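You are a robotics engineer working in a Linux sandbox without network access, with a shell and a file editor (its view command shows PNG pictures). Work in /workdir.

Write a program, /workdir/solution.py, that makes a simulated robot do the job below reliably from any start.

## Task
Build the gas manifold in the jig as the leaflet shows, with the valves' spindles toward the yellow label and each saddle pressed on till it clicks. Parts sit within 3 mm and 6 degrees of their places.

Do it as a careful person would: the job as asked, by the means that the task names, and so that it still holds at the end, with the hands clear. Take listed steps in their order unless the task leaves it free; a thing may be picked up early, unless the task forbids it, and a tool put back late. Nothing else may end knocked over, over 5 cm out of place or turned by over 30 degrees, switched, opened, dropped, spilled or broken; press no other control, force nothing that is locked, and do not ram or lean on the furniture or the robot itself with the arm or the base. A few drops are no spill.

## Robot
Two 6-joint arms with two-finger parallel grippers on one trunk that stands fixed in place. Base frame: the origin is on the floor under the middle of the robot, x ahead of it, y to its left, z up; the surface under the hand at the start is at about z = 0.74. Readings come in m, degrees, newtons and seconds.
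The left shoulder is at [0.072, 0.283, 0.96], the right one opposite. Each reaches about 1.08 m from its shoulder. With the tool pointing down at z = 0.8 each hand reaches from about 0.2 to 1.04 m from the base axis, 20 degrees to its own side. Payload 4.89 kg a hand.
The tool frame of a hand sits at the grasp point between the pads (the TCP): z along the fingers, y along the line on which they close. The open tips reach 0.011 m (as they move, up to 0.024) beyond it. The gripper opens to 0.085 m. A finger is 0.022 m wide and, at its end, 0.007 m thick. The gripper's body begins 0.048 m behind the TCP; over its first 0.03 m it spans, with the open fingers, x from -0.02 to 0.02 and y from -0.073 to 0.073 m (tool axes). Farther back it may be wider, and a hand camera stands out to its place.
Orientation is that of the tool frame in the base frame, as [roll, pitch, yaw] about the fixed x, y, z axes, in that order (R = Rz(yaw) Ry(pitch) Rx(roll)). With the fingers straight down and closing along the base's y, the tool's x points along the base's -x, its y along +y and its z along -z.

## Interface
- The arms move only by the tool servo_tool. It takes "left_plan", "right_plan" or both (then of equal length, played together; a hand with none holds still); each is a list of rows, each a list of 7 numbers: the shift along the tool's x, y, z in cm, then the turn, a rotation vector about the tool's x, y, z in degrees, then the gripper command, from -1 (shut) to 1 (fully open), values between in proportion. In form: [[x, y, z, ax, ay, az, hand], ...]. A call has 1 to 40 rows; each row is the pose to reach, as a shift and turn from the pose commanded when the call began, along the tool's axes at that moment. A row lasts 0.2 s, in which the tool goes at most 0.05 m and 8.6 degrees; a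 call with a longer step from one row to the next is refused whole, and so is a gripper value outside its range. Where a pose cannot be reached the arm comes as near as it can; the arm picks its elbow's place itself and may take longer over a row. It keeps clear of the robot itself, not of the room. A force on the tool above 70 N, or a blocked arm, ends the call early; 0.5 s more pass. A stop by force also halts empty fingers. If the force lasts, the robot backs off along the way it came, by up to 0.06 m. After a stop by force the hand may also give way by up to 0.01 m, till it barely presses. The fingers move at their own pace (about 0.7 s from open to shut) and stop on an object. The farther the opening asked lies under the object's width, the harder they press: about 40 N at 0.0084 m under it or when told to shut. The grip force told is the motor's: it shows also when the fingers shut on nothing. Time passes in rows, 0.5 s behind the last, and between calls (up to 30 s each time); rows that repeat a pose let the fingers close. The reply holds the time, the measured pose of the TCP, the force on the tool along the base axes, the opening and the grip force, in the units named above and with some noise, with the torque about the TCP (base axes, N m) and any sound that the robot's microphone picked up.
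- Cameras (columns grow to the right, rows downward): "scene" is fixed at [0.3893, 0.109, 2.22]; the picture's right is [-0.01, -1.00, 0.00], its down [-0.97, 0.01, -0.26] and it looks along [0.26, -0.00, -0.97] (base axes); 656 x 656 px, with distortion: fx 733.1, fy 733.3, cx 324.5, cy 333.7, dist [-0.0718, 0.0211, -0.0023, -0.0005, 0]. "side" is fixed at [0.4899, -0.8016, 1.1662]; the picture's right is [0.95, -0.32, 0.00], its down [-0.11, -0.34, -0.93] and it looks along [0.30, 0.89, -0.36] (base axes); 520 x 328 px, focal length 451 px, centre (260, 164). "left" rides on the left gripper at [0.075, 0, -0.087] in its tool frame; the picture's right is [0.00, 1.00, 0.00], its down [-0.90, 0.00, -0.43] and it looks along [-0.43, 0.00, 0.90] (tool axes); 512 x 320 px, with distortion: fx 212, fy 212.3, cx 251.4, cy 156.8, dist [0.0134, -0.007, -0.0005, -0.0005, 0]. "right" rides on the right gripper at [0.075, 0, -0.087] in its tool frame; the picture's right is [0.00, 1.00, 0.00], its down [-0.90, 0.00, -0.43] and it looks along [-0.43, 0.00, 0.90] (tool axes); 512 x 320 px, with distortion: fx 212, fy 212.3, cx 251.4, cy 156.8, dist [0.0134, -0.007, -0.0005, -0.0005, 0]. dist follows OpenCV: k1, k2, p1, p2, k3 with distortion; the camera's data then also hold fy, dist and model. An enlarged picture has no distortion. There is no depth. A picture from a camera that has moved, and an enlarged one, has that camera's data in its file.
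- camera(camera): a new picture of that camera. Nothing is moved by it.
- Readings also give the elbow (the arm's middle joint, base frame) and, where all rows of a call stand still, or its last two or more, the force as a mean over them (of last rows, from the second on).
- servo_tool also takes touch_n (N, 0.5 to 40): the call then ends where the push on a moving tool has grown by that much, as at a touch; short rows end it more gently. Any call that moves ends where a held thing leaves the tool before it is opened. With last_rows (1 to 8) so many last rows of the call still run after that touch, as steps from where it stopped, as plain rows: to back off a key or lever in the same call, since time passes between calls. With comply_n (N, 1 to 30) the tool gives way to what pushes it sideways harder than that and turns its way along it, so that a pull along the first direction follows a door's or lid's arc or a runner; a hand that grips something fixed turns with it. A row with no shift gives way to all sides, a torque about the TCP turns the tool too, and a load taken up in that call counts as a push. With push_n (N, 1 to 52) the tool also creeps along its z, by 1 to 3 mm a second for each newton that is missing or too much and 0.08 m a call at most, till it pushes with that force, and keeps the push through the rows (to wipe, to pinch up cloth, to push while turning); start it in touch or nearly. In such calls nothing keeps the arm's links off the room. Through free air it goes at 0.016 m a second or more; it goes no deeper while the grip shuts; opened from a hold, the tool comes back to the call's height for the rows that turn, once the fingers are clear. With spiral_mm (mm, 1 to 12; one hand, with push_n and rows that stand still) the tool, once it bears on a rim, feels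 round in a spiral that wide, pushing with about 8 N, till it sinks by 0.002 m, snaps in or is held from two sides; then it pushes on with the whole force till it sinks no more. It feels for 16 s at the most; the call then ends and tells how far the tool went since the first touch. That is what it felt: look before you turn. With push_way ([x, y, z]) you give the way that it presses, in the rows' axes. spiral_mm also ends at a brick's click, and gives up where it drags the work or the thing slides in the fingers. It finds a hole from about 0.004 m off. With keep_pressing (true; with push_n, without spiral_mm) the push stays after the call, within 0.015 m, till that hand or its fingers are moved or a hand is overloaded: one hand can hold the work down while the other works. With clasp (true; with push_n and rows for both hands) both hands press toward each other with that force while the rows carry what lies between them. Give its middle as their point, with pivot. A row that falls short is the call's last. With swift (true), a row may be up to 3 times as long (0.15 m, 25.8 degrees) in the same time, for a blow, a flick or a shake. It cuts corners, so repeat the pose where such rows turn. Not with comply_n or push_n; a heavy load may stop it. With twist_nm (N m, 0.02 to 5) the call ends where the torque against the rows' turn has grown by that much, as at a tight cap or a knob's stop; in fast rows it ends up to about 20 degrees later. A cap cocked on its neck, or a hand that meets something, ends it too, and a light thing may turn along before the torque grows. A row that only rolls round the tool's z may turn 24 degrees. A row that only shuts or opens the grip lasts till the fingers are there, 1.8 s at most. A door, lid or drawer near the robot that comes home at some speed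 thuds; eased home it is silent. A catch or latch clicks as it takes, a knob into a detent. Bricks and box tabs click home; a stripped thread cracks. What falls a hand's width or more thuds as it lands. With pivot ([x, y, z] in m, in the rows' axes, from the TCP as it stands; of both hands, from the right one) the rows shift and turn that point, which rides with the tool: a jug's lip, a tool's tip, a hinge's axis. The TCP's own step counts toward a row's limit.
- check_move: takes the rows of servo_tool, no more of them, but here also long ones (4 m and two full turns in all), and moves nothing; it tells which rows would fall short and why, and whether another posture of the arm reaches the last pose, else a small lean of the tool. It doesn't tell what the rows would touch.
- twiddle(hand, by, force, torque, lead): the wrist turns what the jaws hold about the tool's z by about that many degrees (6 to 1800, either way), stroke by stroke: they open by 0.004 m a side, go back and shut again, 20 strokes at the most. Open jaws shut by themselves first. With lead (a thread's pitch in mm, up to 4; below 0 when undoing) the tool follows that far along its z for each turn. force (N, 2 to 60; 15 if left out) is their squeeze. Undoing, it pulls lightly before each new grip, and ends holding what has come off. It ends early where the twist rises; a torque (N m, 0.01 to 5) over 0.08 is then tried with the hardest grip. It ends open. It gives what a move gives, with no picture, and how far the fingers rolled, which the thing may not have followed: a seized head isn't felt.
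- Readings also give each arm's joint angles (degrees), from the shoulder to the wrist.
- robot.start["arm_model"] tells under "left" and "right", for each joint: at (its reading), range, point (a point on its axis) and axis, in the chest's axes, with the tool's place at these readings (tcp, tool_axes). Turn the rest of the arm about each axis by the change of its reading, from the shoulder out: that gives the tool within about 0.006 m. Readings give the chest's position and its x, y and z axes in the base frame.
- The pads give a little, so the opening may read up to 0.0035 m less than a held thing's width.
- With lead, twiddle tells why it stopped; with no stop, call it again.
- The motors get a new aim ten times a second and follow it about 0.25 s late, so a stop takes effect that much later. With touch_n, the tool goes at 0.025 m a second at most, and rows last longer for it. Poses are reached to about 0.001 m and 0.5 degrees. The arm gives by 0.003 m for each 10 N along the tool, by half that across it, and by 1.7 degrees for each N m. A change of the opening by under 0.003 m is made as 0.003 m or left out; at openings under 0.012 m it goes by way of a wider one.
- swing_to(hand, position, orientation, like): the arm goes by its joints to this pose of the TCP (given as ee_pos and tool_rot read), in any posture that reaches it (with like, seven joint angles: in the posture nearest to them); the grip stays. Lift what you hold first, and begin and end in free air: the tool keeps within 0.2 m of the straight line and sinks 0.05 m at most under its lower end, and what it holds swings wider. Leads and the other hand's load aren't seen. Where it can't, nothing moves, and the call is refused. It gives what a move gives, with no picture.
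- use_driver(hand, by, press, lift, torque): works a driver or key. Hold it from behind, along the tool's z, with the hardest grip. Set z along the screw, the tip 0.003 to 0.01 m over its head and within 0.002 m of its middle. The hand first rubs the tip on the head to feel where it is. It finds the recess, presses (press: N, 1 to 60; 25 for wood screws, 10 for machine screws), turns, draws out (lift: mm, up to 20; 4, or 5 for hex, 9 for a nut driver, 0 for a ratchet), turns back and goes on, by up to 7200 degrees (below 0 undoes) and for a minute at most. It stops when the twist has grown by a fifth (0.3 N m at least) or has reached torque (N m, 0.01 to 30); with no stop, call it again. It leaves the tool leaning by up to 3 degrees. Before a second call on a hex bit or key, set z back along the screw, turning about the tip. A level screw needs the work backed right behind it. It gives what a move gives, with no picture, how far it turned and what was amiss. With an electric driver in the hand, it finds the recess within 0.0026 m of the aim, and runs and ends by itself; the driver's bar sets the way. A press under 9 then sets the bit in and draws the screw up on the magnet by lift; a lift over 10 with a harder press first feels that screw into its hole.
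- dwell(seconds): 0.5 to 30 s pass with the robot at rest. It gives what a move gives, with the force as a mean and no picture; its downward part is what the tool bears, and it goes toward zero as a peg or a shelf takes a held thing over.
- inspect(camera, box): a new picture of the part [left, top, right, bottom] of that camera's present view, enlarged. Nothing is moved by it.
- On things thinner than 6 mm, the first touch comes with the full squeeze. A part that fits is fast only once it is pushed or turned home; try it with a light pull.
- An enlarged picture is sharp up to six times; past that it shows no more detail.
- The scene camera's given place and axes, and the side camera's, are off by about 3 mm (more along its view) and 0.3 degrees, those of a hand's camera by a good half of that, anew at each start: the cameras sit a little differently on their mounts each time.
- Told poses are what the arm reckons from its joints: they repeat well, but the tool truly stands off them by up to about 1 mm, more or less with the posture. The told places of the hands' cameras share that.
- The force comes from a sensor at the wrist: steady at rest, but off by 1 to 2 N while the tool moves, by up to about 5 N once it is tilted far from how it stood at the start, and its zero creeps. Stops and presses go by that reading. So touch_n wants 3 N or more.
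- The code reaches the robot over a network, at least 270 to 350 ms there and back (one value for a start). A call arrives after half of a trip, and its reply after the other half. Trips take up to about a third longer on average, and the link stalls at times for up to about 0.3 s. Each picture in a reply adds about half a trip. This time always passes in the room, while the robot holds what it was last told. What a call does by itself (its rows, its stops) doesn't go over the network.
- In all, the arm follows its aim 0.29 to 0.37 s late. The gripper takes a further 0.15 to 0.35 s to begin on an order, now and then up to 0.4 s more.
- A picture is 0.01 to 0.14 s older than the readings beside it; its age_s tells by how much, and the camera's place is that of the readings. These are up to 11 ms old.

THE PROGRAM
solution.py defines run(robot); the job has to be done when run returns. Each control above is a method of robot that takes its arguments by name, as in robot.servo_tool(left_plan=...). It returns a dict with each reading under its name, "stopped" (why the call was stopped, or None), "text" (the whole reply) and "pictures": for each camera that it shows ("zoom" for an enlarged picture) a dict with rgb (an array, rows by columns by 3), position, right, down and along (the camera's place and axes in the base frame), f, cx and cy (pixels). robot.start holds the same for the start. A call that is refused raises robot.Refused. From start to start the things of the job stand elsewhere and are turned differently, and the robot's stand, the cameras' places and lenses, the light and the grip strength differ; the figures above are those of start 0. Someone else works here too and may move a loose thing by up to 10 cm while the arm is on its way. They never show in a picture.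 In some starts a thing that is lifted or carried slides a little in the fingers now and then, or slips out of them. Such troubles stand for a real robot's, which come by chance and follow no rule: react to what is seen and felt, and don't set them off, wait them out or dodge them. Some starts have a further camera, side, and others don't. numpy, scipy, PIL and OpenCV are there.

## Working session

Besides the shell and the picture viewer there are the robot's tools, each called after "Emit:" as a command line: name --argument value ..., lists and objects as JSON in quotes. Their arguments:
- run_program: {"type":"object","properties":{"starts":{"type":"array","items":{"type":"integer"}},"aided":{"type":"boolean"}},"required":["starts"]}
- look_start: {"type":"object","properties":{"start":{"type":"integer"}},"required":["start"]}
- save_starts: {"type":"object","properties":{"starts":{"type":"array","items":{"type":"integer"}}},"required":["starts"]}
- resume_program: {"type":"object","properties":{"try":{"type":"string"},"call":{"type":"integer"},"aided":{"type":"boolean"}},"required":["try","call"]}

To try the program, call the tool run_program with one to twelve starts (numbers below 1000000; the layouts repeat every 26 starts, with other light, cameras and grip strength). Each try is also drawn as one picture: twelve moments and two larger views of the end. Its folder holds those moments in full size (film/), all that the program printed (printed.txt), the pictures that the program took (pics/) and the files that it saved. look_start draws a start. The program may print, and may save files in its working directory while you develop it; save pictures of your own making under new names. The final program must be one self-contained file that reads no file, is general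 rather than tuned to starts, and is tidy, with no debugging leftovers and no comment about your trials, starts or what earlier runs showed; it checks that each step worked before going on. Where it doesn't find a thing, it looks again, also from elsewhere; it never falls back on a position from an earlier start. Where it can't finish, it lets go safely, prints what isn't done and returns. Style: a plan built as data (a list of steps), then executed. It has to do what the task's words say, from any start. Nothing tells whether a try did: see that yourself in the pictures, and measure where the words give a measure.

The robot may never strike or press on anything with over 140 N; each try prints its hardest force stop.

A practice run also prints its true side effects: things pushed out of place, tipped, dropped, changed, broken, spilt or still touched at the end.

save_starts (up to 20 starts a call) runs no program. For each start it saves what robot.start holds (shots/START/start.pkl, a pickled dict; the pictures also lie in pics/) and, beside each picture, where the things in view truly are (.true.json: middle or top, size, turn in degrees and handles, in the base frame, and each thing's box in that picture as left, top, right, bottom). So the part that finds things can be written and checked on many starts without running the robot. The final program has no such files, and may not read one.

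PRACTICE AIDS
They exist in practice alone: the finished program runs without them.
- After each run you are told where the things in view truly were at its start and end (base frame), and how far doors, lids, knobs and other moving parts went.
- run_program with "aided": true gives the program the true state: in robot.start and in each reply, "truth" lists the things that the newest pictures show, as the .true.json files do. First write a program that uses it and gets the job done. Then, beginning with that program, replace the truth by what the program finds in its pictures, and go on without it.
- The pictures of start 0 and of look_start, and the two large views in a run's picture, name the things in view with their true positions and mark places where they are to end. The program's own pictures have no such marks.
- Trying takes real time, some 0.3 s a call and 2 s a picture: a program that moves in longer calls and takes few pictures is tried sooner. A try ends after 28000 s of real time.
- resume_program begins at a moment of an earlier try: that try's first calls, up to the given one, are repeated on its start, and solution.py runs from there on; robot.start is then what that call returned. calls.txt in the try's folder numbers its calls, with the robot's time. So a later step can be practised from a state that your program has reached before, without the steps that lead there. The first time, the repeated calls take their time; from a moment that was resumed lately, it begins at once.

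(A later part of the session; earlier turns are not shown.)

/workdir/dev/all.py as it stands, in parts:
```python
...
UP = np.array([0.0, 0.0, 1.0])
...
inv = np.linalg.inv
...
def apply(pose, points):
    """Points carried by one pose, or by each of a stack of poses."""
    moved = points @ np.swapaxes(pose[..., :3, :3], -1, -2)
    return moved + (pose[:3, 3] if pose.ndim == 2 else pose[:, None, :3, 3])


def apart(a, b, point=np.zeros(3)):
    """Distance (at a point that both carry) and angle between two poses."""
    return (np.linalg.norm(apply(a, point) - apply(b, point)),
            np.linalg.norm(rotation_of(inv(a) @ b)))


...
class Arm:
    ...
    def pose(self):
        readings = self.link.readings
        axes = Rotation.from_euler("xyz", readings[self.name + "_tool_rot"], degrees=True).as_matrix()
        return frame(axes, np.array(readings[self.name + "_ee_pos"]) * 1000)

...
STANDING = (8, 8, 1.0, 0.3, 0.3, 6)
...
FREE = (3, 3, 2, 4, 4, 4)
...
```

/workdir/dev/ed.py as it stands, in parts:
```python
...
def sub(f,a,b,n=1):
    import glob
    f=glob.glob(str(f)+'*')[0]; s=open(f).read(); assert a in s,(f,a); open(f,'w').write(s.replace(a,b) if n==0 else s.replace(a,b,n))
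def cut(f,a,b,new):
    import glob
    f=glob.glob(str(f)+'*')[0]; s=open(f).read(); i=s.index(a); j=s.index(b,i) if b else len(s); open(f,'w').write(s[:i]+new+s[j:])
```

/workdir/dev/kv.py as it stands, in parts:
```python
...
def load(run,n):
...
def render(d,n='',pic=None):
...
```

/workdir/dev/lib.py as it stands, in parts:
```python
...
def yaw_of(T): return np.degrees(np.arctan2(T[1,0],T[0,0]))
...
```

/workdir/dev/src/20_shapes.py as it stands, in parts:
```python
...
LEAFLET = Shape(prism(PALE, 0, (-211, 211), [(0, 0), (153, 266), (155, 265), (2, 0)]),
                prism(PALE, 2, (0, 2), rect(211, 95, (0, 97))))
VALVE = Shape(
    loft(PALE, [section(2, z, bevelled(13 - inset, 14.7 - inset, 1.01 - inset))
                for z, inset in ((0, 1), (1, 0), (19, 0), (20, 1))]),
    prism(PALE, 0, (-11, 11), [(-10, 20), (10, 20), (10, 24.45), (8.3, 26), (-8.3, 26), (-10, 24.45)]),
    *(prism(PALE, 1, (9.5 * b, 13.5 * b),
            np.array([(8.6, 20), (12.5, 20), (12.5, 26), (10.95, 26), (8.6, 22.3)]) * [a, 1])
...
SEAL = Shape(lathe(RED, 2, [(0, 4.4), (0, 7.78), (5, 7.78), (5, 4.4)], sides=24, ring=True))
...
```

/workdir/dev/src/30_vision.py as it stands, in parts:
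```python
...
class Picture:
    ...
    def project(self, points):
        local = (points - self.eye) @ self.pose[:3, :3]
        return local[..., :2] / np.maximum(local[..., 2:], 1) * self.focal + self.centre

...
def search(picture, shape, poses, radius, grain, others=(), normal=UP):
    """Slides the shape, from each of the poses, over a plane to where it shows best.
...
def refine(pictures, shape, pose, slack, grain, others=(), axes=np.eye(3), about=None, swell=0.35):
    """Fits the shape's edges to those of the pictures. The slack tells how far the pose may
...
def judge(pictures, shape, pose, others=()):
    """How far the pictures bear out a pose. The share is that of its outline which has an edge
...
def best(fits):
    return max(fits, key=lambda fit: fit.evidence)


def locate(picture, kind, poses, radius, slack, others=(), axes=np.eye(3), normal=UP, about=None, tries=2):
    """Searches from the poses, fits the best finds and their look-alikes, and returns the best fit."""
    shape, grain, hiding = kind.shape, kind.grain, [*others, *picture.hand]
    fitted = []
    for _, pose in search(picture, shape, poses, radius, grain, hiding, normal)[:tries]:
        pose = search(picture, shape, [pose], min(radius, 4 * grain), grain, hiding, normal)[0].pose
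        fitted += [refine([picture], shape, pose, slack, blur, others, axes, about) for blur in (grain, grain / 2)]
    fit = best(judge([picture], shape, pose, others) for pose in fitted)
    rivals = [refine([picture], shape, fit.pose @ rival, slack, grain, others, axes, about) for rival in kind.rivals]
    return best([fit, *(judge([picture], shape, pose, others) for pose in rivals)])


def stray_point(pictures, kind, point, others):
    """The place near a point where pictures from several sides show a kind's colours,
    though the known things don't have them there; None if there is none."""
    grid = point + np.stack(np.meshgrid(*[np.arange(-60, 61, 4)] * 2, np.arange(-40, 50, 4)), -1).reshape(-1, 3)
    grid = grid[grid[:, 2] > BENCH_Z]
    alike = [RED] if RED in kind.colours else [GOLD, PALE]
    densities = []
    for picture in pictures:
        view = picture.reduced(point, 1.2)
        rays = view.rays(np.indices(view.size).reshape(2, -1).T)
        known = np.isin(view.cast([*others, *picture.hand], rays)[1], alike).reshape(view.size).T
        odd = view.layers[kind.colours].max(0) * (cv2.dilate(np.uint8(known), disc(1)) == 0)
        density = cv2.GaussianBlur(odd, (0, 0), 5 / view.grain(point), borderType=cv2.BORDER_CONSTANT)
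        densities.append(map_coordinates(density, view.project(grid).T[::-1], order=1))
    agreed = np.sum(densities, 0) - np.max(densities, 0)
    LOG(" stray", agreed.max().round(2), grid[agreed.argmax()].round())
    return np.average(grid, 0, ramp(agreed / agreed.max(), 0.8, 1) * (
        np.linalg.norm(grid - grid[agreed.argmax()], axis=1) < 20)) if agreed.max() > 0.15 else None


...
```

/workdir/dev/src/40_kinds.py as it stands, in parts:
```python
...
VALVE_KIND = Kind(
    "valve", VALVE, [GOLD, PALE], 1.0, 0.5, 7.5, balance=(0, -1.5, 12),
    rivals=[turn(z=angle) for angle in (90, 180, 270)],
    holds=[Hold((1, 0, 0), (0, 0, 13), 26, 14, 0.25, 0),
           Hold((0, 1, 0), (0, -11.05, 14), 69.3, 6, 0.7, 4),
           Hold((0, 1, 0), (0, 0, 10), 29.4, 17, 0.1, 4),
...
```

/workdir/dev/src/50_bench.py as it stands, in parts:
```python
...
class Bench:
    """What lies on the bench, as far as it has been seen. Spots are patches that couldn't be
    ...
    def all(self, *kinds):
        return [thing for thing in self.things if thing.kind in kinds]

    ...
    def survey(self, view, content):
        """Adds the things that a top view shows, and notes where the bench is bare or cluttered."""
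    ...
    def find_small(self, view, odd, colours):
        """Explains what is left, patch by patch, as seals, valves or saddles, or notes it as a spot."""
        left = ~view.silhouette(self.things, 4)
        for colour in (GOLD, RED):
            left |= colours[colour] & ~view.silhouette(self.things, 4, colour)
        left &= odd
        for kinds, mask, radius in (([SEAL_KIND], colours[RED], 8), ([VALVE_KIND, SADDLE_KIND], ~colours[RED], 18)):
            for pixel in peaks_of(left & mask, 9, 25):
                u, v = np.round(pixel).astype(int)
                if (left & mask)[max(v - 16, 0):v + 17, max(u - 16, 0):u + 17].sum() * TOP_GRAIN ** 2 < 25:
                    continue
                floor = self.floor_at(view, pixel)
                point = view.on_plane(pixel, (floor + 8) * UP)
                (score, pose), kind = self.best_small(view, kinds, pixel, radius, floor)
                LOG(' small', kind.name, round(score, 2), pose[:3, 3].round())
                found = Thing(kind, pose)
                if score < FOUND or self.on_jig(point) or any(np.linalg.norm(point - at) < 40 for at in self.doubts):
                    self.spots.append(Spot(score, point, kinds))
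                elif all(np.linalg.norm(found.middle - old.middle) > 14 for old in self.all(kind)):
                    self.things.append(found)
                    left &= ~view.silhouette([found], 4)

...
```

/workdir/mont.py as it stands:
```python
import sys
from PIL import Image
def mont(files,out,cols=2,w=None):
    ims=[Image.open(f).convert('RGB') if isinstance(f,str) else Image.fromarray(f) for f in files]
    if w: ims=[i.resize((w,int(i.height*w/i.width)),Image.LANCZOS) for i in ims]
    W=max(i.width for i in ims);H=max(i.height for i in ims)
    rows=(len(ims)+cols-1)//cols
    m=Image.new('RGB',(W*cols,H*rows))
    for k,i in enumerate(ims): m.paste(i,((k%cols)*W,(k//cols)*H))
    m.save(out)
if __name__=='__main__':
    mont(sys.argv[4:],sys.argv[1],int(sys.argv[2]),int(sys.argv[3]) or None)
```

```bash
cd /workdir && cat dev/dbg.py dev/p1.py dev/ed.py dev/lg.sh dev/kv.py dev/p4.py dev/p2.py dev/inject.py
```

```text
import pickle as _pk
_log=open('log.txt','w'); _n=[0]
def LOG(*a):
    print(*a,file=_log,flush=True)
def _nm(s):
    return next((k for k,v in globals().items() if v is s),None)
def _pic(pic):
    w=round(2*abs(pic.hand[0].shape.corners[:,1]).min()) if pic.hand else 0
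    w=next((x for x in [w,w-2,*range(87)] if pic.hand and pic.hand[0].shape is fingers(x)),0)
    return dict(jpg=cv2.imencode('.png',np.clip(pic.rgb,0,255).astype(np.uint8))[1],pose=pic.pose,focal=pic.focal,centre=pic.centre,hand=pic.hand and (w,pic.hand[0].pose))
def KEEP(name,pic,thing,others,**kw):
    _n[0]+=1
    pics=[_pic(p) for p in (pic if isinstance(pic,list) else [pic])]
    _pk.dump(dict(name=name,pics=pics,thing=thing and (_nm(thing.shape),thing.pose),others=[(_nm(t.shape),t.pose) for t in others],**kw),open('k%03d.pkl'%_n[0],'wb'))
    print('   #%d'%_n[0],file=_log,flush=True)
import sys
a=sys.argv[1:]; sys.argv=['x']; __name__='z'
exec(open('/workdir/dev/kv.py').read())
def LOG(*a): pass
KS={K.shape:K for K in (VALVE_KIND,SADDLE_KIND,SEAL_KIND,PIPE_KIND,JIG_KIND,BOARD_KIND,LEAFLET_KIND)}
def bench_of(run,n):
    d=load(glob.glob('/workdir/runs/'+run)[0],n); b=Bench(); b.survey(d['pic'],d['content']); return b
if __name__=='z' and a and a[0]=='one':
    b=bench_of(a[1],a[2])
    for t in b.things: print(t.kind.name,t.middle.round(),t.pose[2,:3].round(2))
    for t in b.all(VALVE_KIND):
        goal=b.jig.pose@shift(NESTS[3],0,16); t0=time.time(); p=Planner(b,t,goal,[],True)
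        g=p.grips; ok=np.isfinite(p.take)
        print(len(g.costs),[(w,ok[:,g.widths==w].sum(1).tolist()) for w in np.unique(g.widths)],time.time()-t0)
        try: 
            p,leg=plan_leg(b,[t],goal,[],True); print(leg.cost,leg.width,leg.end[:3,3],leg.end[2,:3].round(1),time.time()-t0)
        except Trouble as e: print(e,time.time()-t0)
import os
os.chdir('/workdir/dev/src')
def sub(f,a,b,n=1):
    import glob
    f=glob.glob(str(f)+'*')[0]; s=open(f).read(); assert a in s,(f,a); open(f,'w').write(s.replace(a,b) if n==0 else s.replace(a,b,n))
def cut(f,a,b,new):
    import glob
    f=glob.glob(str(f)+'*')[0]; s=open(f).read(); i=s.index(a); j=s.index(b,i) if b else len(s); open(f,'w').write(s[:i]+new+s[j:])
# compact log: joins "#n" onto the line before
python3 - "$@" <<'P'
import sys,glob,re
s=open(glob.glob('/workdir/runs/'+sys.argv[1]+'/log.txt')[0]).read()
s=re.sub(r'\n +#',' #',s); s=re.sub(r' +',' ',s).replace('[ ','[').replace(' ]',']').replace('-0. ','0 ').replace('. ',' ').replace('.]',']')
L=s.splitlines()
if len(sys.argv)<3 or sys.argv[2]!='all': L=[l for l in L if not l.startswith((' big',' small'))]
print('\n'.join(L))
P
# usage: kv.py run out cols width n1 n2 ...   (viewer for k###.pkl)
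exec(open('/workdir/dev/lib.py').read())
def load(run,n):
    d=pickle.load(open(f'{run}/k{int(n):03d}.pkl','rb'))
    if 'pics' not in d:
        ints=[(a,b) for a,b in d['others'] if isinstance(a,int)]
        d['pics']=[dict(d,hand=ints and ints[0])]; d['others']=[(a,b) for a,b in d['others'] if isinstance(a,str)]
    d['P']=[]
    for p in d['pics']:
        pic=Picture(cv2.imdecode(p['jpg'],1),p['pose'],p['focal'],p['centre'])
        if p['hand']: pic.hand=[Placed(s(p['hand'][0]),p['hand'][1]) for s in (fingers,hand_body)]
        d['P'].append(pic)
    d['pic']=d['P'][0]
    d['O']=[Placed(globals()[a],b) for a,b in d['others']]
    if d['thing']: d['T']=Placed(globals()[d['thing'][0]],d['thing'][1])
    return d
def render(d,n='',pic=None):
    pic=pic or d['pic']
    im=np.clip(pic.rgb,0,255).astype(np.uint8).copy()
    if d['thing']:
        if 'prior' in d: draw(pic,[Placed(d['T'].shape,d['prior'])],d['O']+pic.hand,im,(0,255,255))
        draw(pic,[d['T']],d['O']+pic.hand,im)
    elif d['name']!='examine': draw(pic,d['O'],[],im)
    cv2.putText(im,f"{n} {d['name']}",(5,20),0,0.7,(255,255,0),2)
    return im
if __name__=='__main__':
    run=glob.glob('/workdir/runs/'+sys.argv[1]+'*')[0]
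    ds=[(load(run,n),n) for n in sys.argv[5:]]
    mont([render(d,n,p) for d,n in ds for p in d['P']],'/workdir/v/'+sys.argv[2]+'.png',int(sys.argv[3]),int(sys.argv[4]) or None)
import sys
A=sys.argv[1:]; sys.argv=['x']
exec(open('/workdir/dev/p1.py').read())
for s in A:
    r,n=s.split(':'); run=r[:3]+'_start'+r[3:]; d=load('/workdir/runs/'+run,n)
    b=bench_of(run,1); b.bare|=b.top&~b.clutter
    if d['thing']:
        far=[t for t in b.things if t.kind in (LEAFLET_KIND,BOARD_KIND)]+[t for t in b.all(PIPE_KIND) if not any(o.shape is PIPE for o in d['O'])]
        b.things=far+[Thing(KS[o.shape],o.pose) for o in d['O'] if KS[o.shape] not in (LEAFLET_KIND,BOARD_KIND)]
        b.things.append(Thing(KS[d['T'].shape],d['T'].pose))
    else: b.things=[Thing(KS[o.shape],o.pose) for o in d['O']]
    t=b.things[-1]; t0=time.time()
    goal=b.jig.pose@shift(NESTS[3],0,{VALVE:16,SEAL:46,SADDLE:37.5}[t.shape])
    for o in b.things: o.built=o is not t and o.middle[2]>770 and o.kind not in (JIG_KIND,LEAFLET_KIND)
    pl=plan_leg(b,[t],goal,[],True)
    print(s,t.kind.name,t.middle.round(),end=' ')
    if pl:
        p,leg=pl; print('%.1f'%leg.cost,leg.side,leg.width,leg.rough,leg.end[:3,3].round(),t.pose[2,:3].round(1),leg.end[2,:3].round(1),(leg.start@leg.grip)[:3,2].round(1),(leg.end@leg.grip)[:3,2].round(1),'closing',leg.grip[:3,1].round(2),'%.0fs'%(time.time()-t0))
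    else: print('none','%.0fs'%(time.time()-t0))
if 'dbg' in sys.argv or len(A)==1:
    thing=t; skin = apply(thing.pose, thing.shape.skin(1.5)) - thing.middle
    print(yaw_of(t.pose),t.pose[:3,2].round(2))
    found=[]
    for family, lean in enumerate(LEANS):
        points = skin @ lean[:3, :3]
        for aside, depth in itertools.product(range(-15, 16, 5), range(-15, 13, 3)):
            caught = points[(abs(points[:, 0] - aside) < 10) & (points[:, 2] < depth - 1)]
            if len(caught) > 0.1 * len(points) and 12 < np.ptp(caught[:, 1]) < 66:
                low, high = caught[:, 1].min(), caught[:, 1].max()
                width = 3 * np.ceil((high - low) / 3)
                found.append((shift(*thing.middle) @ lean @ shift(aside, (low + high) / 2, depth - tip_depth(width)),width))
    tools,W=map(np.array,zip(*found)); R=Relief(b,t); R2=Relief(b)
    h1=np.full(len(W),np.inf);h2=h1.copy()
    for w in np.unique(W): i=W==w; h1[i]=R.hand_costs(tools[i],w,GAP); h2[i]=R2.hand_costs(tools[i],w+GAP,0)
    for side in SIDES:
        j,l=posture(side,tools); r=joint_room(j); r2=joint_room(posture(side,shift(z=HOVER)@tools)[0]); c=R.arm_room(l)
        f=np.isfinite
        print(side,len(W),f(h1).sum(),(f(h1)&f(h2)).sum(),'reach',(r>0).sum(),((r>0)&(r2>0)).sum(),((r>0)&(r2>0)&(c>0)).sum(),((r>0)&f(h1)).sum(),((r>0)&f(h1)&f(h2)).sum(),((r>0)&(r2>0)&f(h1)&f(h2)).sum(),((r>0)&(r2>0)&(c>0)&f(h1)&f(h2)).sum())
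    print(len(rough_legs(b,t,[])))
import sys
A=sys.argv[1:]; sys.argv=['x']
exec(open('/workdir/dev/p1.py').read())
from scipy.spatial import cKDTree
import copy
def scenario(b0,K,rng):
    b=copy.copy(b0); b.things=[copy.copy(t) for t in b0.things]; J=b.jig.pose
    def build(kind,seats):
        for t,s in zip(b.loose(kind),seats): t.pose=J@s; t.built=True
    n=rng.integers(4); stage=[VALVE_KIND,SEAL_KIND,SADDLE_KIND].index(K)
    build(VALVE_KIND,[shift(x,0,16) for x in NESTS][:n if stage==0 else 4])
    if stage>=1: build(SEAL_KIND,[shift(x,0,42) for x in NESTS][:n if stage==1 else 4])
    if stage>=2: build(PIPE_KIND,[PIPE_SEAT]); build(SADDLE_KIND,[shift(x,0,35.8) for x in NESTS][:n])
    t=b.loose(K)[0]; seat=shift(NESTS[n],0,(16,46,37.5)[stage]); src=t.middle; dst=(J@seat)[:3,3]
    tree=cKDTree(np.concatenate([apply(o.pose,o.shape.skin(2)) for o in b.things if o is not t]))
    while True:
        s=np.clip(rng.uniform(-0.3,1.5),0,1); p=src+(dst-src)*s+rng.normal(0,40,3)
        w=np.array([r[0] for r in K.rests])**2; rest=K.rests[rng.choice(len(w),p=w/w.sum())][1]
        z=BENCH_Z+(8.2 if (abs(apply(inv(J),p)[:2])<(204,40)).all() else 0)
        for o in b.all(BOARD_KIND):
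            if (abs(apply(inv(o.pose),p)[:2])<(84,28)).all(): z=BENCH_Z+8
        if (abs(apply(inv(J),p)[0]-np.array([*NESTS,-165,-175,160]))<20).any() and abs(apply(inv(J),p)[1])<22: continue
        pose=shift(p[0],p[1],z)@turn(z=rng.uniform(0,360))@rest; sk=apply(pose,K.shape.skin(2))
        if tree.query(sk[sk[:,2]>z+2])[0].min()>1.5 and b.top[cells(sk)].all(): break
    b.bare=b.bare|(b.top&~b.clutter); t.pose=pose
    return b,t,J@seat
if A[0]=='mc':
    K=dict(v=VALVE_KIND,r=SEAL_KIND,s=SADDLE_KIND)[A[1]]; rng=np.random.default_rng(int(A[3]))
    B=[bench_of(r,1) for r in ('018_start11','018_start9','018_start12')]; bad=0; T=0; legs=[]
    for i in range(int(A[2])):
        b,t,goal=scenario(B[i%3],K,rng); t0=time.time()
        out=''; sh=[]
        for k in range(4):
            plan=plan_leg(b,[t],goal,[],True)
            if plan: legs.append(round(plan[1].cost)); out+=' ok'*(k>0)+(' %d open %s %s w%.1f'%(i,apply(inv(b.jig.pose),t.middle).round(),t.pose[2,:3].round(1),plan[1].width))*(plan[1].rough); break
            if k==0: out='%d %s %s'%(i,apply(inv(b.jig.pose),t.middle).round(),t.pose[2,:3].round(1))
            try: side,st,en=Nudger(b,t).stroke(sh); sh.append((side,st))
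            except Trouble: out+=' STUCK'; bad+=1; break
            d=(en-st)[:3,3]; d-=4*unit(d); t.pose=shift(*d)@t.pose; out+=' %s'%(d@b.jig.pose[:3,:3])[:2].round()
        else: bad+=1
        if out: print(out,'%.0fs'%(time.time()-t0),flush=True)
        T=max(T,time.time()-t0)
    print('bad',bad,'of',A[2],'tmax %.0f'%T,'costs',np.percentile(legs,[25,50,75,95]))
# dev only: drops parts over the jig on purpose
_DROP=dict(valve=0.25,seal=0.3,pipe=0.0,saddle=0.3)
_fit=Worker.fit; _rng=[None]; _dropped=set()
def _fit2(self,arm,thing,leg,step):
    if _rng[0] is None: _rng[0]=np.random.default_rng(int(self.link.robot.start['pictures']['scene']['rgb'].sum()))
    r=_rng[0]
    if step.name not in _dropped and r.random()<_DROP[thing.kind.name]:
        _dropped.add(step.name)
        k=0.5 if thing.kind is PIPE_KIND else 1
        off=self.bench.jig.pose[:3,:3]@np.array([r.uniform(-40,40),r.uniform(-25,25),r.uniform(5,25)])
        arm.go(straight(arm.pose,shift(*off)@turned_about(arm.pose,arm.pose[:3,3],r.uniform(-25,25)*k*k*UP)))
        w=arm.opening; arm.grip(arm.width+8); arm.grip(w)
        raise Trouble('INJECTED drop')
    return _fit(self,arm,thing,leg,step)
Worker.fit=_fit2
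_ex=Worker.examine
def _ex2(self,kind,point):
    _ex(self,kind,point)
    T=self.link.call('camera',camera=self.busy.name).get('truth') or []
    for t in T:
        c=np.array(t.get('centre',[0,0,0]))*1000
        if kind.name==t['name'].split()[-1] and np.linalg.norm(c-point)<55: LOG('   truth',c,t.get('yaw'),t.get('tilt'))
Worker.examine=_ex2
_DROP.update(pipe=0.5)
_plan_leg=plan_leg; _roughed=set()
def plan_leg(bench,things,goal,shunned,direct):
    if _rng[0] is not None and things[0].kind is not PIPE_KIND and _rng[0].random()<0.15:
        p=Planner(bench,things[0],goal,shunned,direct); p.add_stops(4); p.take[:]=np.inf
        leg=p.into_the_open()
        if leg: return p,leg
    return _plan_leg(bench,things,goal,shunned,direct)
```

```bash
cd /workdir && cat dev/lib.py | head -50 && sh dev/lg.sh 031_start80 all | head -40
```

```text
import sys,glob,pickle,json,time
sys.path.insert(0,'/workdir')
from mont import mont
def LOG(*a): pass
def KEEP(*a,**k): pass
exec(compile(''.join(open(f).read() for f in sorted(glob.glob('/workdir/dev/src/*.py'))),'/workdir/dev/all.py','exec'))
open('/workdir/dev/all.py','w').write(''.join(open(f).read() for f in sorted(glob.glob('/workdir/dev/src/*.py'))))
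def yaw_of(T): return np.degrees(np.arctan2(T[1,0],T[0,0]))
def draw(pic,things,others=(),im=None,col=(255,0,255)):
    im=np.clip(pic.rgb,0,255).astype(np.uint8) if im is None else im
    for t in things:
        for u,v in np.round(pic.trace(t,others,3).pixels).astype(int): im[v,u]=col
    return im
calib left [0.37 -1.96 2.23] 0.5
calib right [-1.65 -0.28 3.62] 0.58
 big leaflet 1.08 [1086 113]
 big jig 0.92 [834 94]
 big seal board 0.85 [959 -294]
 big pipe 0.97 [699 153]
 small seal 1.02 [964 -312 760]
 small seal 1.03 [978 -352 760]
 small seal 1.05 [938 -233 760]
 small seal 1.04 [951 -273 760]
 small valve 0.87 [948 206 740]
 small valve 0.74 [968 330 740]
 small valve 0.91 [801 446 740]
 small valve 0.68 [730 543 740]
 small saddle 0.73 [817 -263 748]
 small valve 0.78 [728 540 758]
 small saddle 0.71 [1018 -41 748]
 small saddle 0.78 [735 -143 748]
 small saddle 0.69 [764 -110 748]
 small valve 0.2 [1096 312 740]
 small saddle 0.26 [1112 316 753]
 small valve 0.1 [1079 301 753]
 small saddle 0.09 [1085 241 753]
 small valve 0.18 [1105 187 753]
 small valve 0.22 [1089 171 740]
 small saddle 0.21 [1108 177 753]
 small saddle 0.12 [1103 116 753]
 small saddle 0.15 [1107 96 748]
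 small saddle 0.27 [676 339 787]
 small saddle 0.18 [1080 78 768] #1
LEG t 11.6 valve 1 in its nest L [801 446] w 26.0 c 1.7 tilt [0 0] 
 look valve 0.83 [-4.8 6.9 -0.1] [-0.1 0 -1.3] #2
 shut 26.0 21.9 [-0.1 0.5 0.2]
 hand 0.87 [0.4 0 0.3] [0 0.4 0.3] 26.0 #3
 look jig 0.88 [0.5 -0.5 -0.7] [0 0 -0.3] #4
 lowered [0 0.1 0.3] [0.9, -0.5, 0.7]
 look valve 0.87 [-0.2 0.2 0.4] [0.2 0.5 0.2] #5
LEG t 75.7 valve 2 in its nest L [724 547] w 26.0 c 1.7 tilt [0 0] 
 look valve 0.35 [-1.4 -1.3 -1.6] [0.1 0.1 0] #6
 look valve 0.52 [-1 5.6 -0.9] [0 0 -2.4] #7
```

```bash
cd /workdir && cat > dev/d1.py <<'E'
import sys
sys.argv=['x']
exec(open('/workdir/dev/p1.py').read())
d=load('/workdir/runs/031_start80',1)
pic=d['pic']
p=pic.project(np.array([720,542,750.]))
print(p)
u,v=p.astype(int)
im=render(d)
a=np.clip(pic.rgb,0,255).astype(np.uint8)[v-90:v+90,u-90:u+90]; b=im[v-90:v+90,u-90:u+90]
cv2.imwrite('/workdir/v/a.png',cv2.resize(np.hstack([a,b]),None,fx=3,fy=3,interpolation=cv2.INTER_CUBIC)[...,::-1])
E
python3 dev/d1.py; python3 dev/kv.py 031_start80 b 3 500 9 10 12
```

```text
[270.39359177 673.42980837]
```

View /workdir/v/a.png

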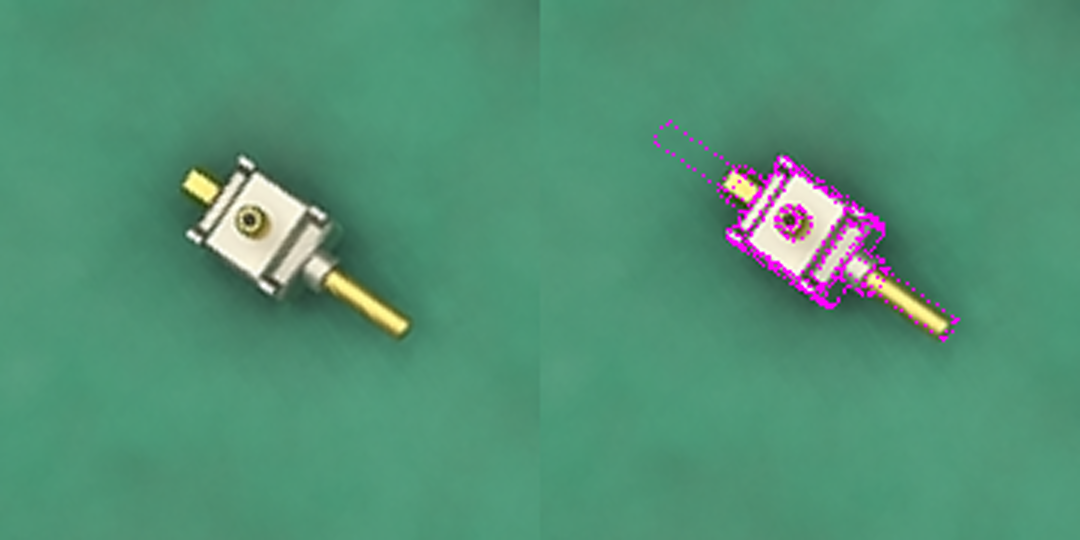

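View /workdir/v/b.png

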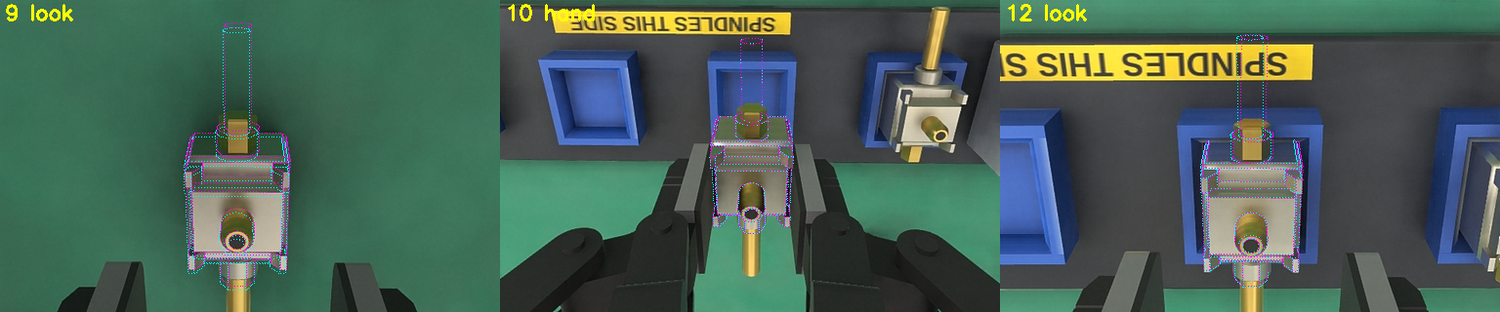

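```bash
cd /workdir && cat > dev/d1.py <<'E'
import sys
sys.argv=['x']
exec(open('/workdir/dev/p1.py').read())
d=load('/workdir/runs/031_start80',1)
pic=d['pic']
_loc=locate
def locate(picture,kind,poses,radius,slack,others=(),**k):
    m=apply(poses[0],kind.shape.middle)
    f=_loc(picture,kind,poses,radius,slack,others,**k)
    if np.linalg.norm(m[:2]-(720,542))<60 and kind is VALVE_KIND:
        print('from',m.round(),len(poses))
        for s,p in search(picture,kind.shape,poses,radius,kind.grain)[:4]: print('   s',round(s,2),p[:3,3].round(),round(yaw_of(p)),p[2,:3].round(1))
        print('  ->',round(f.evidence),round(f.share,2),f.pose[:3,3].round(),round(yaw_of(f.pose)),f.pose[2,:3].round(1))
    return f
b=Bench(); b.survey(pic,d['content'])
for t in b.all(VALVE_KIND): print(t.pose[:3,3].round(),round(yaw_of(t.pose)),t.pose[2,:3].round(1))
import json
for f in glob.glob('/workdir/shots/2/pics/*scene.true.json'):
    for t in json.load(open(f))['things']:
        if t['name'].endswith('valve'): print(t['centre'],t['yaw'])
for n in (9,10,12):
    e=load('/workdir/runs/031_start80',n); T=e['T']
    f=_loc(e['pic'],VALVE_KIND,[T.pose],4,STANDING if n!=10 else FREE,e['O'])
    g=judge([e['pic']],VALVE,T.pose,e['O'])
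    print(n,round(g.evidence),round(g.share,2),'->',round(f.evidence),round(f.share,2),round(yaw_of(f.pose)-yaw_of(T.pose)))
E
python3 dev/d1.py
```

```text
from [731. 544. 758.] 48
   s 0.48 [731. 544. 740.] -38 [0. 0. 1.]
   s 0.41 [730. 543. 740.] -30 [0. 0. 1.]
   s 0.4 [731. 544. 740.] 142 [0. 0. 1.]
   s 0.36 [730. 543. 740.] 150 [0. 0. 1.]
  -> 864 0.79 [730. 543. 740.] 145 [-0. -0.  1.]
from [717. 526. 758.] 48
   s 0.48 [731. 544. 740.] -38 [0. 0. 1.]
   s 0.4 [731. 544. 740.] -30 [0. 0. 1.]
   s 0.32 [729. 544. 740.] -45 [0. 0. 1.]
   s 0.29 [730. 544. 740.] -22 [0. 0. 1.]
  -> 936 0.81 [730. 543. 740.] -34 [ 0. -0.  1.]
[948. 206. 740.] 144 [ 0. -0.  1.]
[968. 330. 740.] -36 [-0.  0.  1.]
[801. 446. 740.] 71 [0. 0. 1.]
[730. 543. 740.] 145 [-0. -0.  1.]
[730. 543. 740.] -34 [ 0. -0.  1.]
[0.72, 0.542, 0.758] -35.0
[0.958, 0.327, 0.758] -35.0
[0.808, 0.448, 0.758] 70.0
[0.95, 0.22, 0.758] 143.0
9 562 0.72 -> 764 0.86 -180
10 674 0.77 -> 856 0.9 180
12 643 0.75 -> 804 0.86 181
```

```bash
cd /workdir && python3 - <<'E'
exec(open('/workdir/dev/ed.py').read())
cut(30,'def locate(','def stray_point','''def locate(picture, kind, poses, radius, slack, others=(), axes=np.eye(3), normal=UP, about=None, tries=2):
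    """Searches from the poses, fits the best finds and their look-alikes, and returns the best fit."""
    shape, grain, hiding = kind.shape, kind.grain, [*others, *picture.hand]

    def fitted(starts):
        return best(judge([picture], shape, refine([picture], shape, pose, slack, blur, others, axes, about), others)
                    for pose in starts for blur in (grain, grain / 2))

    fit = fitted(search(picture, shape, [pose], min(radius, 4 * grain), grain, hiding, normal)[0].pose
                 for _, pose in search(picture, shape, poses, radius, grain, hiding, normal)[:tries])
    if not kind.rivals:
        return fit
    return max([fitted([fit.pose @ rival]) for rival in kind.rivals] + [fit],
               key=lambda fit: fit.evidence * search(picture, shape, [fit.pose], grain, grain, hiding)[0].score)


''')
sub(50,"elif all(np.linalg.norm(found.middle - old.middle) > 14 for old in self.all(kind)):","elif all(np.linalg.norm(found.middle - old.middle) > 9 + 0.4 * kind.shape.radius\n                         for old in self.all(kind)):")
E
cat >> dev/d1.py <<'E'
    for P in (T.pose,f.pose): print('     ',round(search(e['pic'],VALVE,[P],1,1,e['O']+e['pic'].hand)[0].score,2))
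E
python3 dev/d1.py
```

```text
from [731. 544. 758.] 48
   s 0.48 [731. 544. 740.] -38 [0. 0. 1.]
   s 0.41 [730. 543. 740.] -30 [0. 0. 1.]
   s 0.4 [731. 544. 740.] 142 [0. 0. 1.]
   s 0.36 [730. 543. 740.] 150 [0. 0. 1.]
  -> 828 0.8 [730. 544. 740.] -36 [0. 0. 1.]
[948. 206. 740.] 144 [ 0. -0.  1.]
[968. 330. 740.] -36 [-0.  0.  1.]
[801. 446. 740.] 71 [0. 0. 1.]
[730. 544. 740.] -36 [0. 0. 1.]
[0.72, 0.542, 0.758] -35.0
[0.958, 0.327, 0.758] -35.0
[0.808, 0.448, 0.758] 70.0
[0.95, 0.22, 0.758] 143.0
9 562 0.72 -> 764 0.86 -180
      0.44
      0.55
10 674 0.77 -> 856 0.9 180
      0.46
      0.57
12 643 0.75 -> 805 0.86 181
      0.51
      0.6
```

```bash
cd /workdir && cat > dev/d2.py <<'E'
import sys
sys.argv=['x']
exec(open('/workdir/dev/p1.py').read())
R=[];t0=time.time()
for f in sorted(glob.glob('/workdir/runs/03[01]*/k*.pkl')):
    run=f.rsplit('/',1)[0]; n=int(f[-7:-4])
    d=pickle.load(open(f,'rb'))
    if d['name'] not in('look','hand') or not d['thing'] or d['thing'][0]!='VALVE' or n%2: continue
    e=load(run,n); T=e['T']; pic=e['pic']
    sl=STANDING if d['name']=='look' else FREE
    val=lambda P:(lambda g:(g.evidence*search(pic,VALVE,[g.pose],1,1,e['O']+pic.hand)[0].score,g.share))(judge([pic],VALVE,refine([pic],VALVE,P,sl,1,e['O']),e['O']))
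    v=[val(T.pose@r) for r in [np.eye(4),*VALVE_KIND.rivals]]
    r=max(x[0] for x in v[1:])/v[0][0]; R.append(r)
    if r>0.85 or r<0: print(run[-11:],n,d['name'],np.round(v,2).tolist(),flush=True)
print(len(R),np.percentile(R,[5,50,90,99]),time.time()-t0)
E
(python3 dev/s4.py 0 1 > /tmp/s4.txt 2>&1 &) ; timeout 560 python3 dev/d2.py
```

```text
031_start78 14 look [[454.93, 0.88], [-50.52, 0.37], [430.1, 0.88], [-61.89, 0.35]]
031_start80 10 hand [[305.58, 0.77], [41.44, 0.55], [488.49, 0.9], [60.52, 0.6]]
031_start80 12 look [[323.35, 0.74], [-9.6, 0.44], [482.91, 0.86], [-4.51, 0.45]]
031_start82 2 look [[-4.94, 0.02], [-16.41, 0.02], [-28.54, 0.01], [-16.33, 0.03]]
031_start82 30 look [[85.25, 0.74], [-20.53, 0.37], [75.6, 0.74], [-26.6, 0.35]]
153 [0.40873011 0.58899797 0.67134706 1.54391895] 120.63907742500305
```

```bash
cd /workdir && python3 dev/kv.py 031_start78 a 2 700 14 15; python3 dev/kv.py 031_start82 b 2 700 30 31; cat /tmp/s4.txt
```

```text
3 28s e12 sp2 | 4 23s e14 sp0 | 6 33s e13 sp5 | 
```

View /workdir/v/a.png

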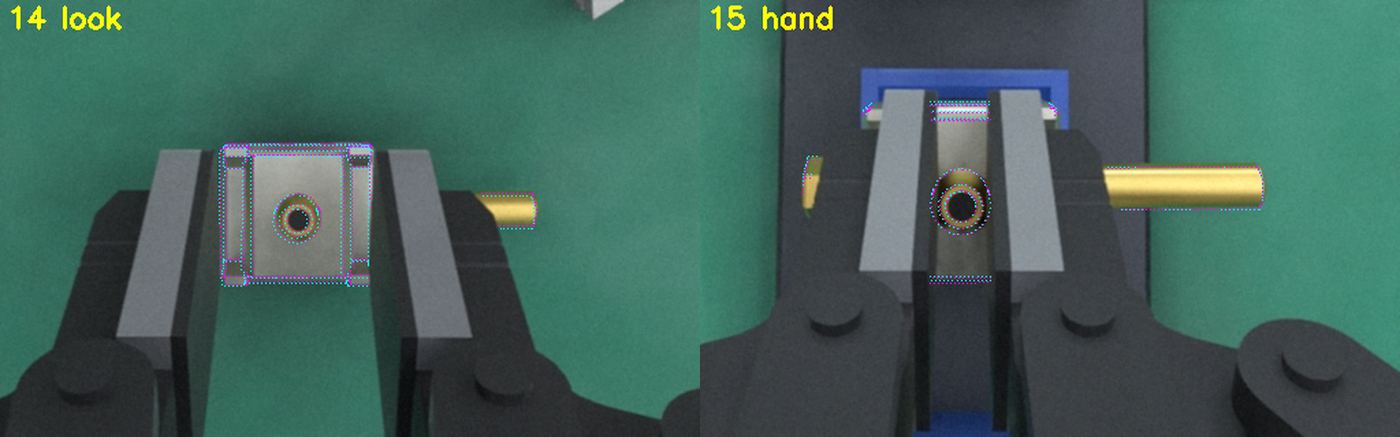

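View /workdir/v/b.png

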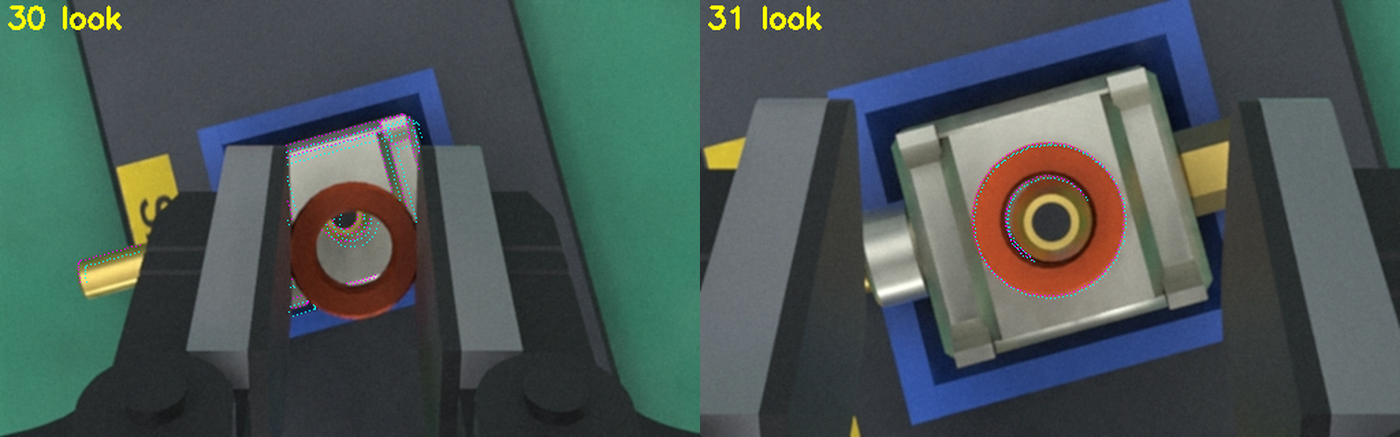

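```bash
cd /workdir && python3 - <<'E'
exec(open('/workdir/dev/ed.py').read())
cut(30,'    fit = fitted(search(picture','def stray_point','''    def merit(fit):
        expected = any(apart(fit.pose, pose)[1] < 45 for pose in poses)
        return fit.evidence * search(picture, shape, [fit.pose], grain, grain, hiding)[0].score * (1 + 0.2 * expected)

    found = fitted(search(picture, shape, [pose], min(radius, 4 * grain), grain, hiding, normal)[0].pose
                   for _, pose in search(picture, shape, poses, radius, grain, hiding, normal)[:tries])
    if found.evidence < 0:
        return found
    return max([found, *(fitted([found.pose @ rival]) for rival in kind.rivals)], key=merit)


''')
E
python3 dev/d1.py | tail -18; python3 dev/p4.py 03163:38; sh dev/lg.sh 031_start63 | sed -n '38,100p' | cut -c1-170
```

```text
  -> 828 0.8 [730. 544. 740.] -36 [0. 0. 1.]
[948. 206. 740.] 144 [ 0. -0.  1.]
[968. 330. 740.] -36 [-0.  0.  1.]
[801. 446. 740.] 71 [0. 0. 1.]
[730. 544. 740.] -36 [0. 0. 1.]
[0.72, 0.542, 0.758] -35.0
[0.958, 0.327, 0.758] -35.0
[0.808, 0.448, 0.758] 70.0
[0.95, 0.22, 0.758] 143.0
9 562 0.72 -> 764 0.86 -180
      0.44
      0.55
10 674 0.77 -> 856 0.9 180
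      0.46
      0.57
12 643 0.75 -> 805 0.86 181
      0.51
      0.6
03163:38 saddle [ 817. -313.  748.] 4.2 -1 25.6 False [880. -62. 777.] [-1. -0.  0.] [0. 0. 1.] [ 0.2 -0.7 -0.7] [-0.   0.7 -0.7] closing [-0. -1. -0.] 1s
25.026751989172787 [-0.24  0.97  0.  ]
1 9282 3714 3607 reach 584 584 281 144 144 144 108
-1 9282 3714 3607 reach 7713 7688 7349 3339 3248 3239 3218
175
 shut 13.1 2.1 [-0.4 -0.2 0.5]
 hand 0.81 [1.3 0 0.8] [-0.2 -4.2 0.1] 13.1 #21
 look valve 0.88 [-0.2 0 -0] [-0.1 0 0.7] #22
 lowered [-0.2 0.1 -1.7] [-1.0, 0.4, 0.5]
 look seal 0.97 [-0.2 0.3 0] [-0.1 0.7 -0.1] #23
LEG t 240.5 seal 2 on its spigot R [903 -296] w 15.6 c 2.3 tilt [30 30] 
 look seal 0.89 [0.1 -0.1 0] [0.1 0 -0.2] #24
 shut 14.8 6.6 [0.1 0 -0.6]
 !! [] stopped in row 1 (right hand): the held thing left the tool; the commanded pose is now the measured one
 aside True 12.0 [899 -289 831]
 lowered [-0.2 0.3 -1.8] [0.5, -0.7, 0.4]
TROUBLE seal 2 on its spigot: stopped in row 1 (right hand): the held thing left the tool; the commanded pose is now the measured one
LEG t 281.9 seal 2 on its spigot R [902 -378] w 15.6 c 2.3 tilt [30 30] 
 look seal 0.9 [-1 -1.3 0] [0 0 -0.4] #26
 shut 14.8 7.1 [-0.2 0.3 -0]
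 !! [] stopped in row 20 (right hand): the held thing left the tool; the commanded pose is now the measured one
 aside True 12.0 [918 -45 847]
 lowered [-0.1 0 -1.1] [1.1, -0.6, -0.2]
TROUBLE seal 2 on its spigot: stopped in row 20 (right hand): the held thing left the tool; the commanded pose is now the measured one
LEG t 339.9 seal 2 on its spigot R [905 -253] w 15.6 c 2.3 tilt [30 30] 
 look seal 0.9 [-0.2 -0.9 0] [0.1 0 -0.3] #28
 shut 12.7 1.4 [-0.1 0 0]
 hand 0.92 [0.9 0 0.4] [-0.7 -1.8 -0.4] 12.7 #29
 look valve 0.87 [0.5 0.2 -0.2] [0 0 -0.2] #30
 lowered [-0.1 0.6 -1.1] [-0.4, 0.2, 0.6]
 look seal 0.97 [-0.3 -0.1 0.1] [-0.5 -0.2 0.1] #31
LEG t 388.7 seal 3 on its spigot R [891 -279] w 15.6 c 4.4 tilt [30 30] 
 look seal 0.97 [-0.8 -0.7 0] [-0.1 0 -0.6] #32
 shut 13.1 1.1 [-0.3 0.2 0.8]
 hand 0.88 [0.7 0 0.5] [-0.1 -4.1 0] 13.1 #33
 look valve 0.91 [0.2 0.8 -0.2] [-0.2 0 -0.1] #34
 lowered [-0.2 0 -2] [-0.6, 0.4, 0.6]
 look seal 0.97 [-0.1 -0.6 0] [-0.2 -0.1 -0.2] #35
NUDGE t 416.0 seal [1062 -69 742] R [0.5 0.5 -0.7] [-12 46 0]
 pushed [-12.3 46 0.5]
NUDGE t 440.9 seal [1065 -66 742] R [0.5 0.5 -0.7] [-12 46 0]
 pushed [-11.7 45.7 0.1]
NUDGE t 482.5 seal [1069 -69 742] R [0.5 0.5 -0.7] [0 48 0]
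 pushed [-3.1 34.7 0.5]
NUDGE t 520.9 seal [1071 -64 742] R [0.5 0.5 -0.7] [5 19 0]
 pushed [2.3 14.5 0.2]
NUDGE t 558.0 seal [1071 -64 742] R [0.5 0.5 -0.7] [5 19 0]
 pushed [1.3 13.7 0.1]
NUDGE t 595.1 seal [1071 -64 742] R [0.5 0.5 -0.7] [5 19 0]
 pushed [2.2 14 1]
NUDGE t 633.2 seal [1071 -64 742] R [0.5 0.5 -0.7] [5 19 0]
 pushed [2.3 13.5 -0.2]
NUDGE t 670.7 seal [1071 -64 742] R [0.5 0.5 -0.7] [5 19 0]
 pushed [1.4 13.5 0.4]
NUDGE t 705.4 seal [1071 -64 742] R [0.5 0.5 -0.7] [5 19 0]
 pushed [1.9 13.2 0.3]
NUDGE t 741.3 seal [1071 -64 742] R [0.5 0.5 -0.7] [5 19 0]
 pushed [2.3 13.8 -0.2]
NUDGE t 778.5 seal [1072 -64 742] R [0.5 0.5 -0.7] [5 19 0]
 pushed [1.8 14.2 0]
NUDGE t 813.5 seal [1072 -64 742] R [0.5 0.5 -0.7] [5 19 0]
 pushed [1.6 13.8 0.3]
NUDGE t 849.0 seal [1072 -64 742] R [0.5 0.5 -0.7] [5 19 0]
 pushed [2 13.7 -0.1]
NUDGE t 885.0 seal [1072 -64 742] R [0.5 0.5 -0.7] [5 19 0]
 pushed [2 13.6 -0.2]
NUDGE t 920.8 seal [1072 -64 742] R [0.5 0.5 -0.7] [5 19 0]
 pushed [2.5 13.4 0.5]
```

```bash
cd /workdir && python3 - <<'E'
exec(open('/workdir/dev/ed.py').read())
sub(30,"    if found.evidence < 0:\n","    if found.evidence < 0 or not kind.rivals:\n")
E
cat > dev/d3.py <<'E'
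import sys
sys.argv=['x']
exec(open('/workdir/dev/p1.py').read())
ims=[]
for n in (36,38,48):
    d=load('/workdir/runs/031_start63',n)
    pic=d['pic']; print(d['name'])
    u,v=pic.project(np.array([1062,-69,742.])).astype(int)
    im=render(d)
    ims.append(cv2.resize(im[v-70:v+70,u-70:u+70],None,fx=3.3,fy=3.3,interpolation=cv2.INTER_CUBIC))
    for o in d['O']:
        if o.shape in (LEAFLET,) or o.shape is SEAL and o.pose[0,3]>1000: print(o.pose[:3,3].round(1),round(yaw_of(o.pose),1), apply(inv(o.pose),np.array([1062,-69,742.])).round(1))
cv2.imwrite('/workdir/v/a.png',np.hstack(ims)[...,::-1])
E
python3 dev/d3.py; ls runs/031_start63 | grep -v pkl; cat /tmp/s4.txt
```

```text
survey
[1082.1  -44.5  740. ] -102.1 [ 28.1 -14.6   2. ]
[1064.9  -66.2  740. ] -0.2 [-2.9 -2.8  2. ]
survey
[1082.1  -44.5  740. ] -102.1 [ 28.1 -14.6   2. ]
[1071.   -64.1  740. ] -0.7 [-8.9 -5.   2. ]
survey
[1082.1  -44.5  740. ] -102.1 [ 28.1 -14.6   2. ]
[1071.6  -63.8  740. ] -0.3 [-9.6 -5.3  2. ]
calls.txt
film
film.png
log.txt
pics
printed.txt
solution.py
3 28s e12 sp2 | 4 23s e14 sp0 | 6 33s e13 sp5 | 8 47s e5 sp9 | 10 16s e4 sp3 | 11 20s e7 sp2 | 12 21s e4 sp0 | 26 24s e5 sp4 | 
```

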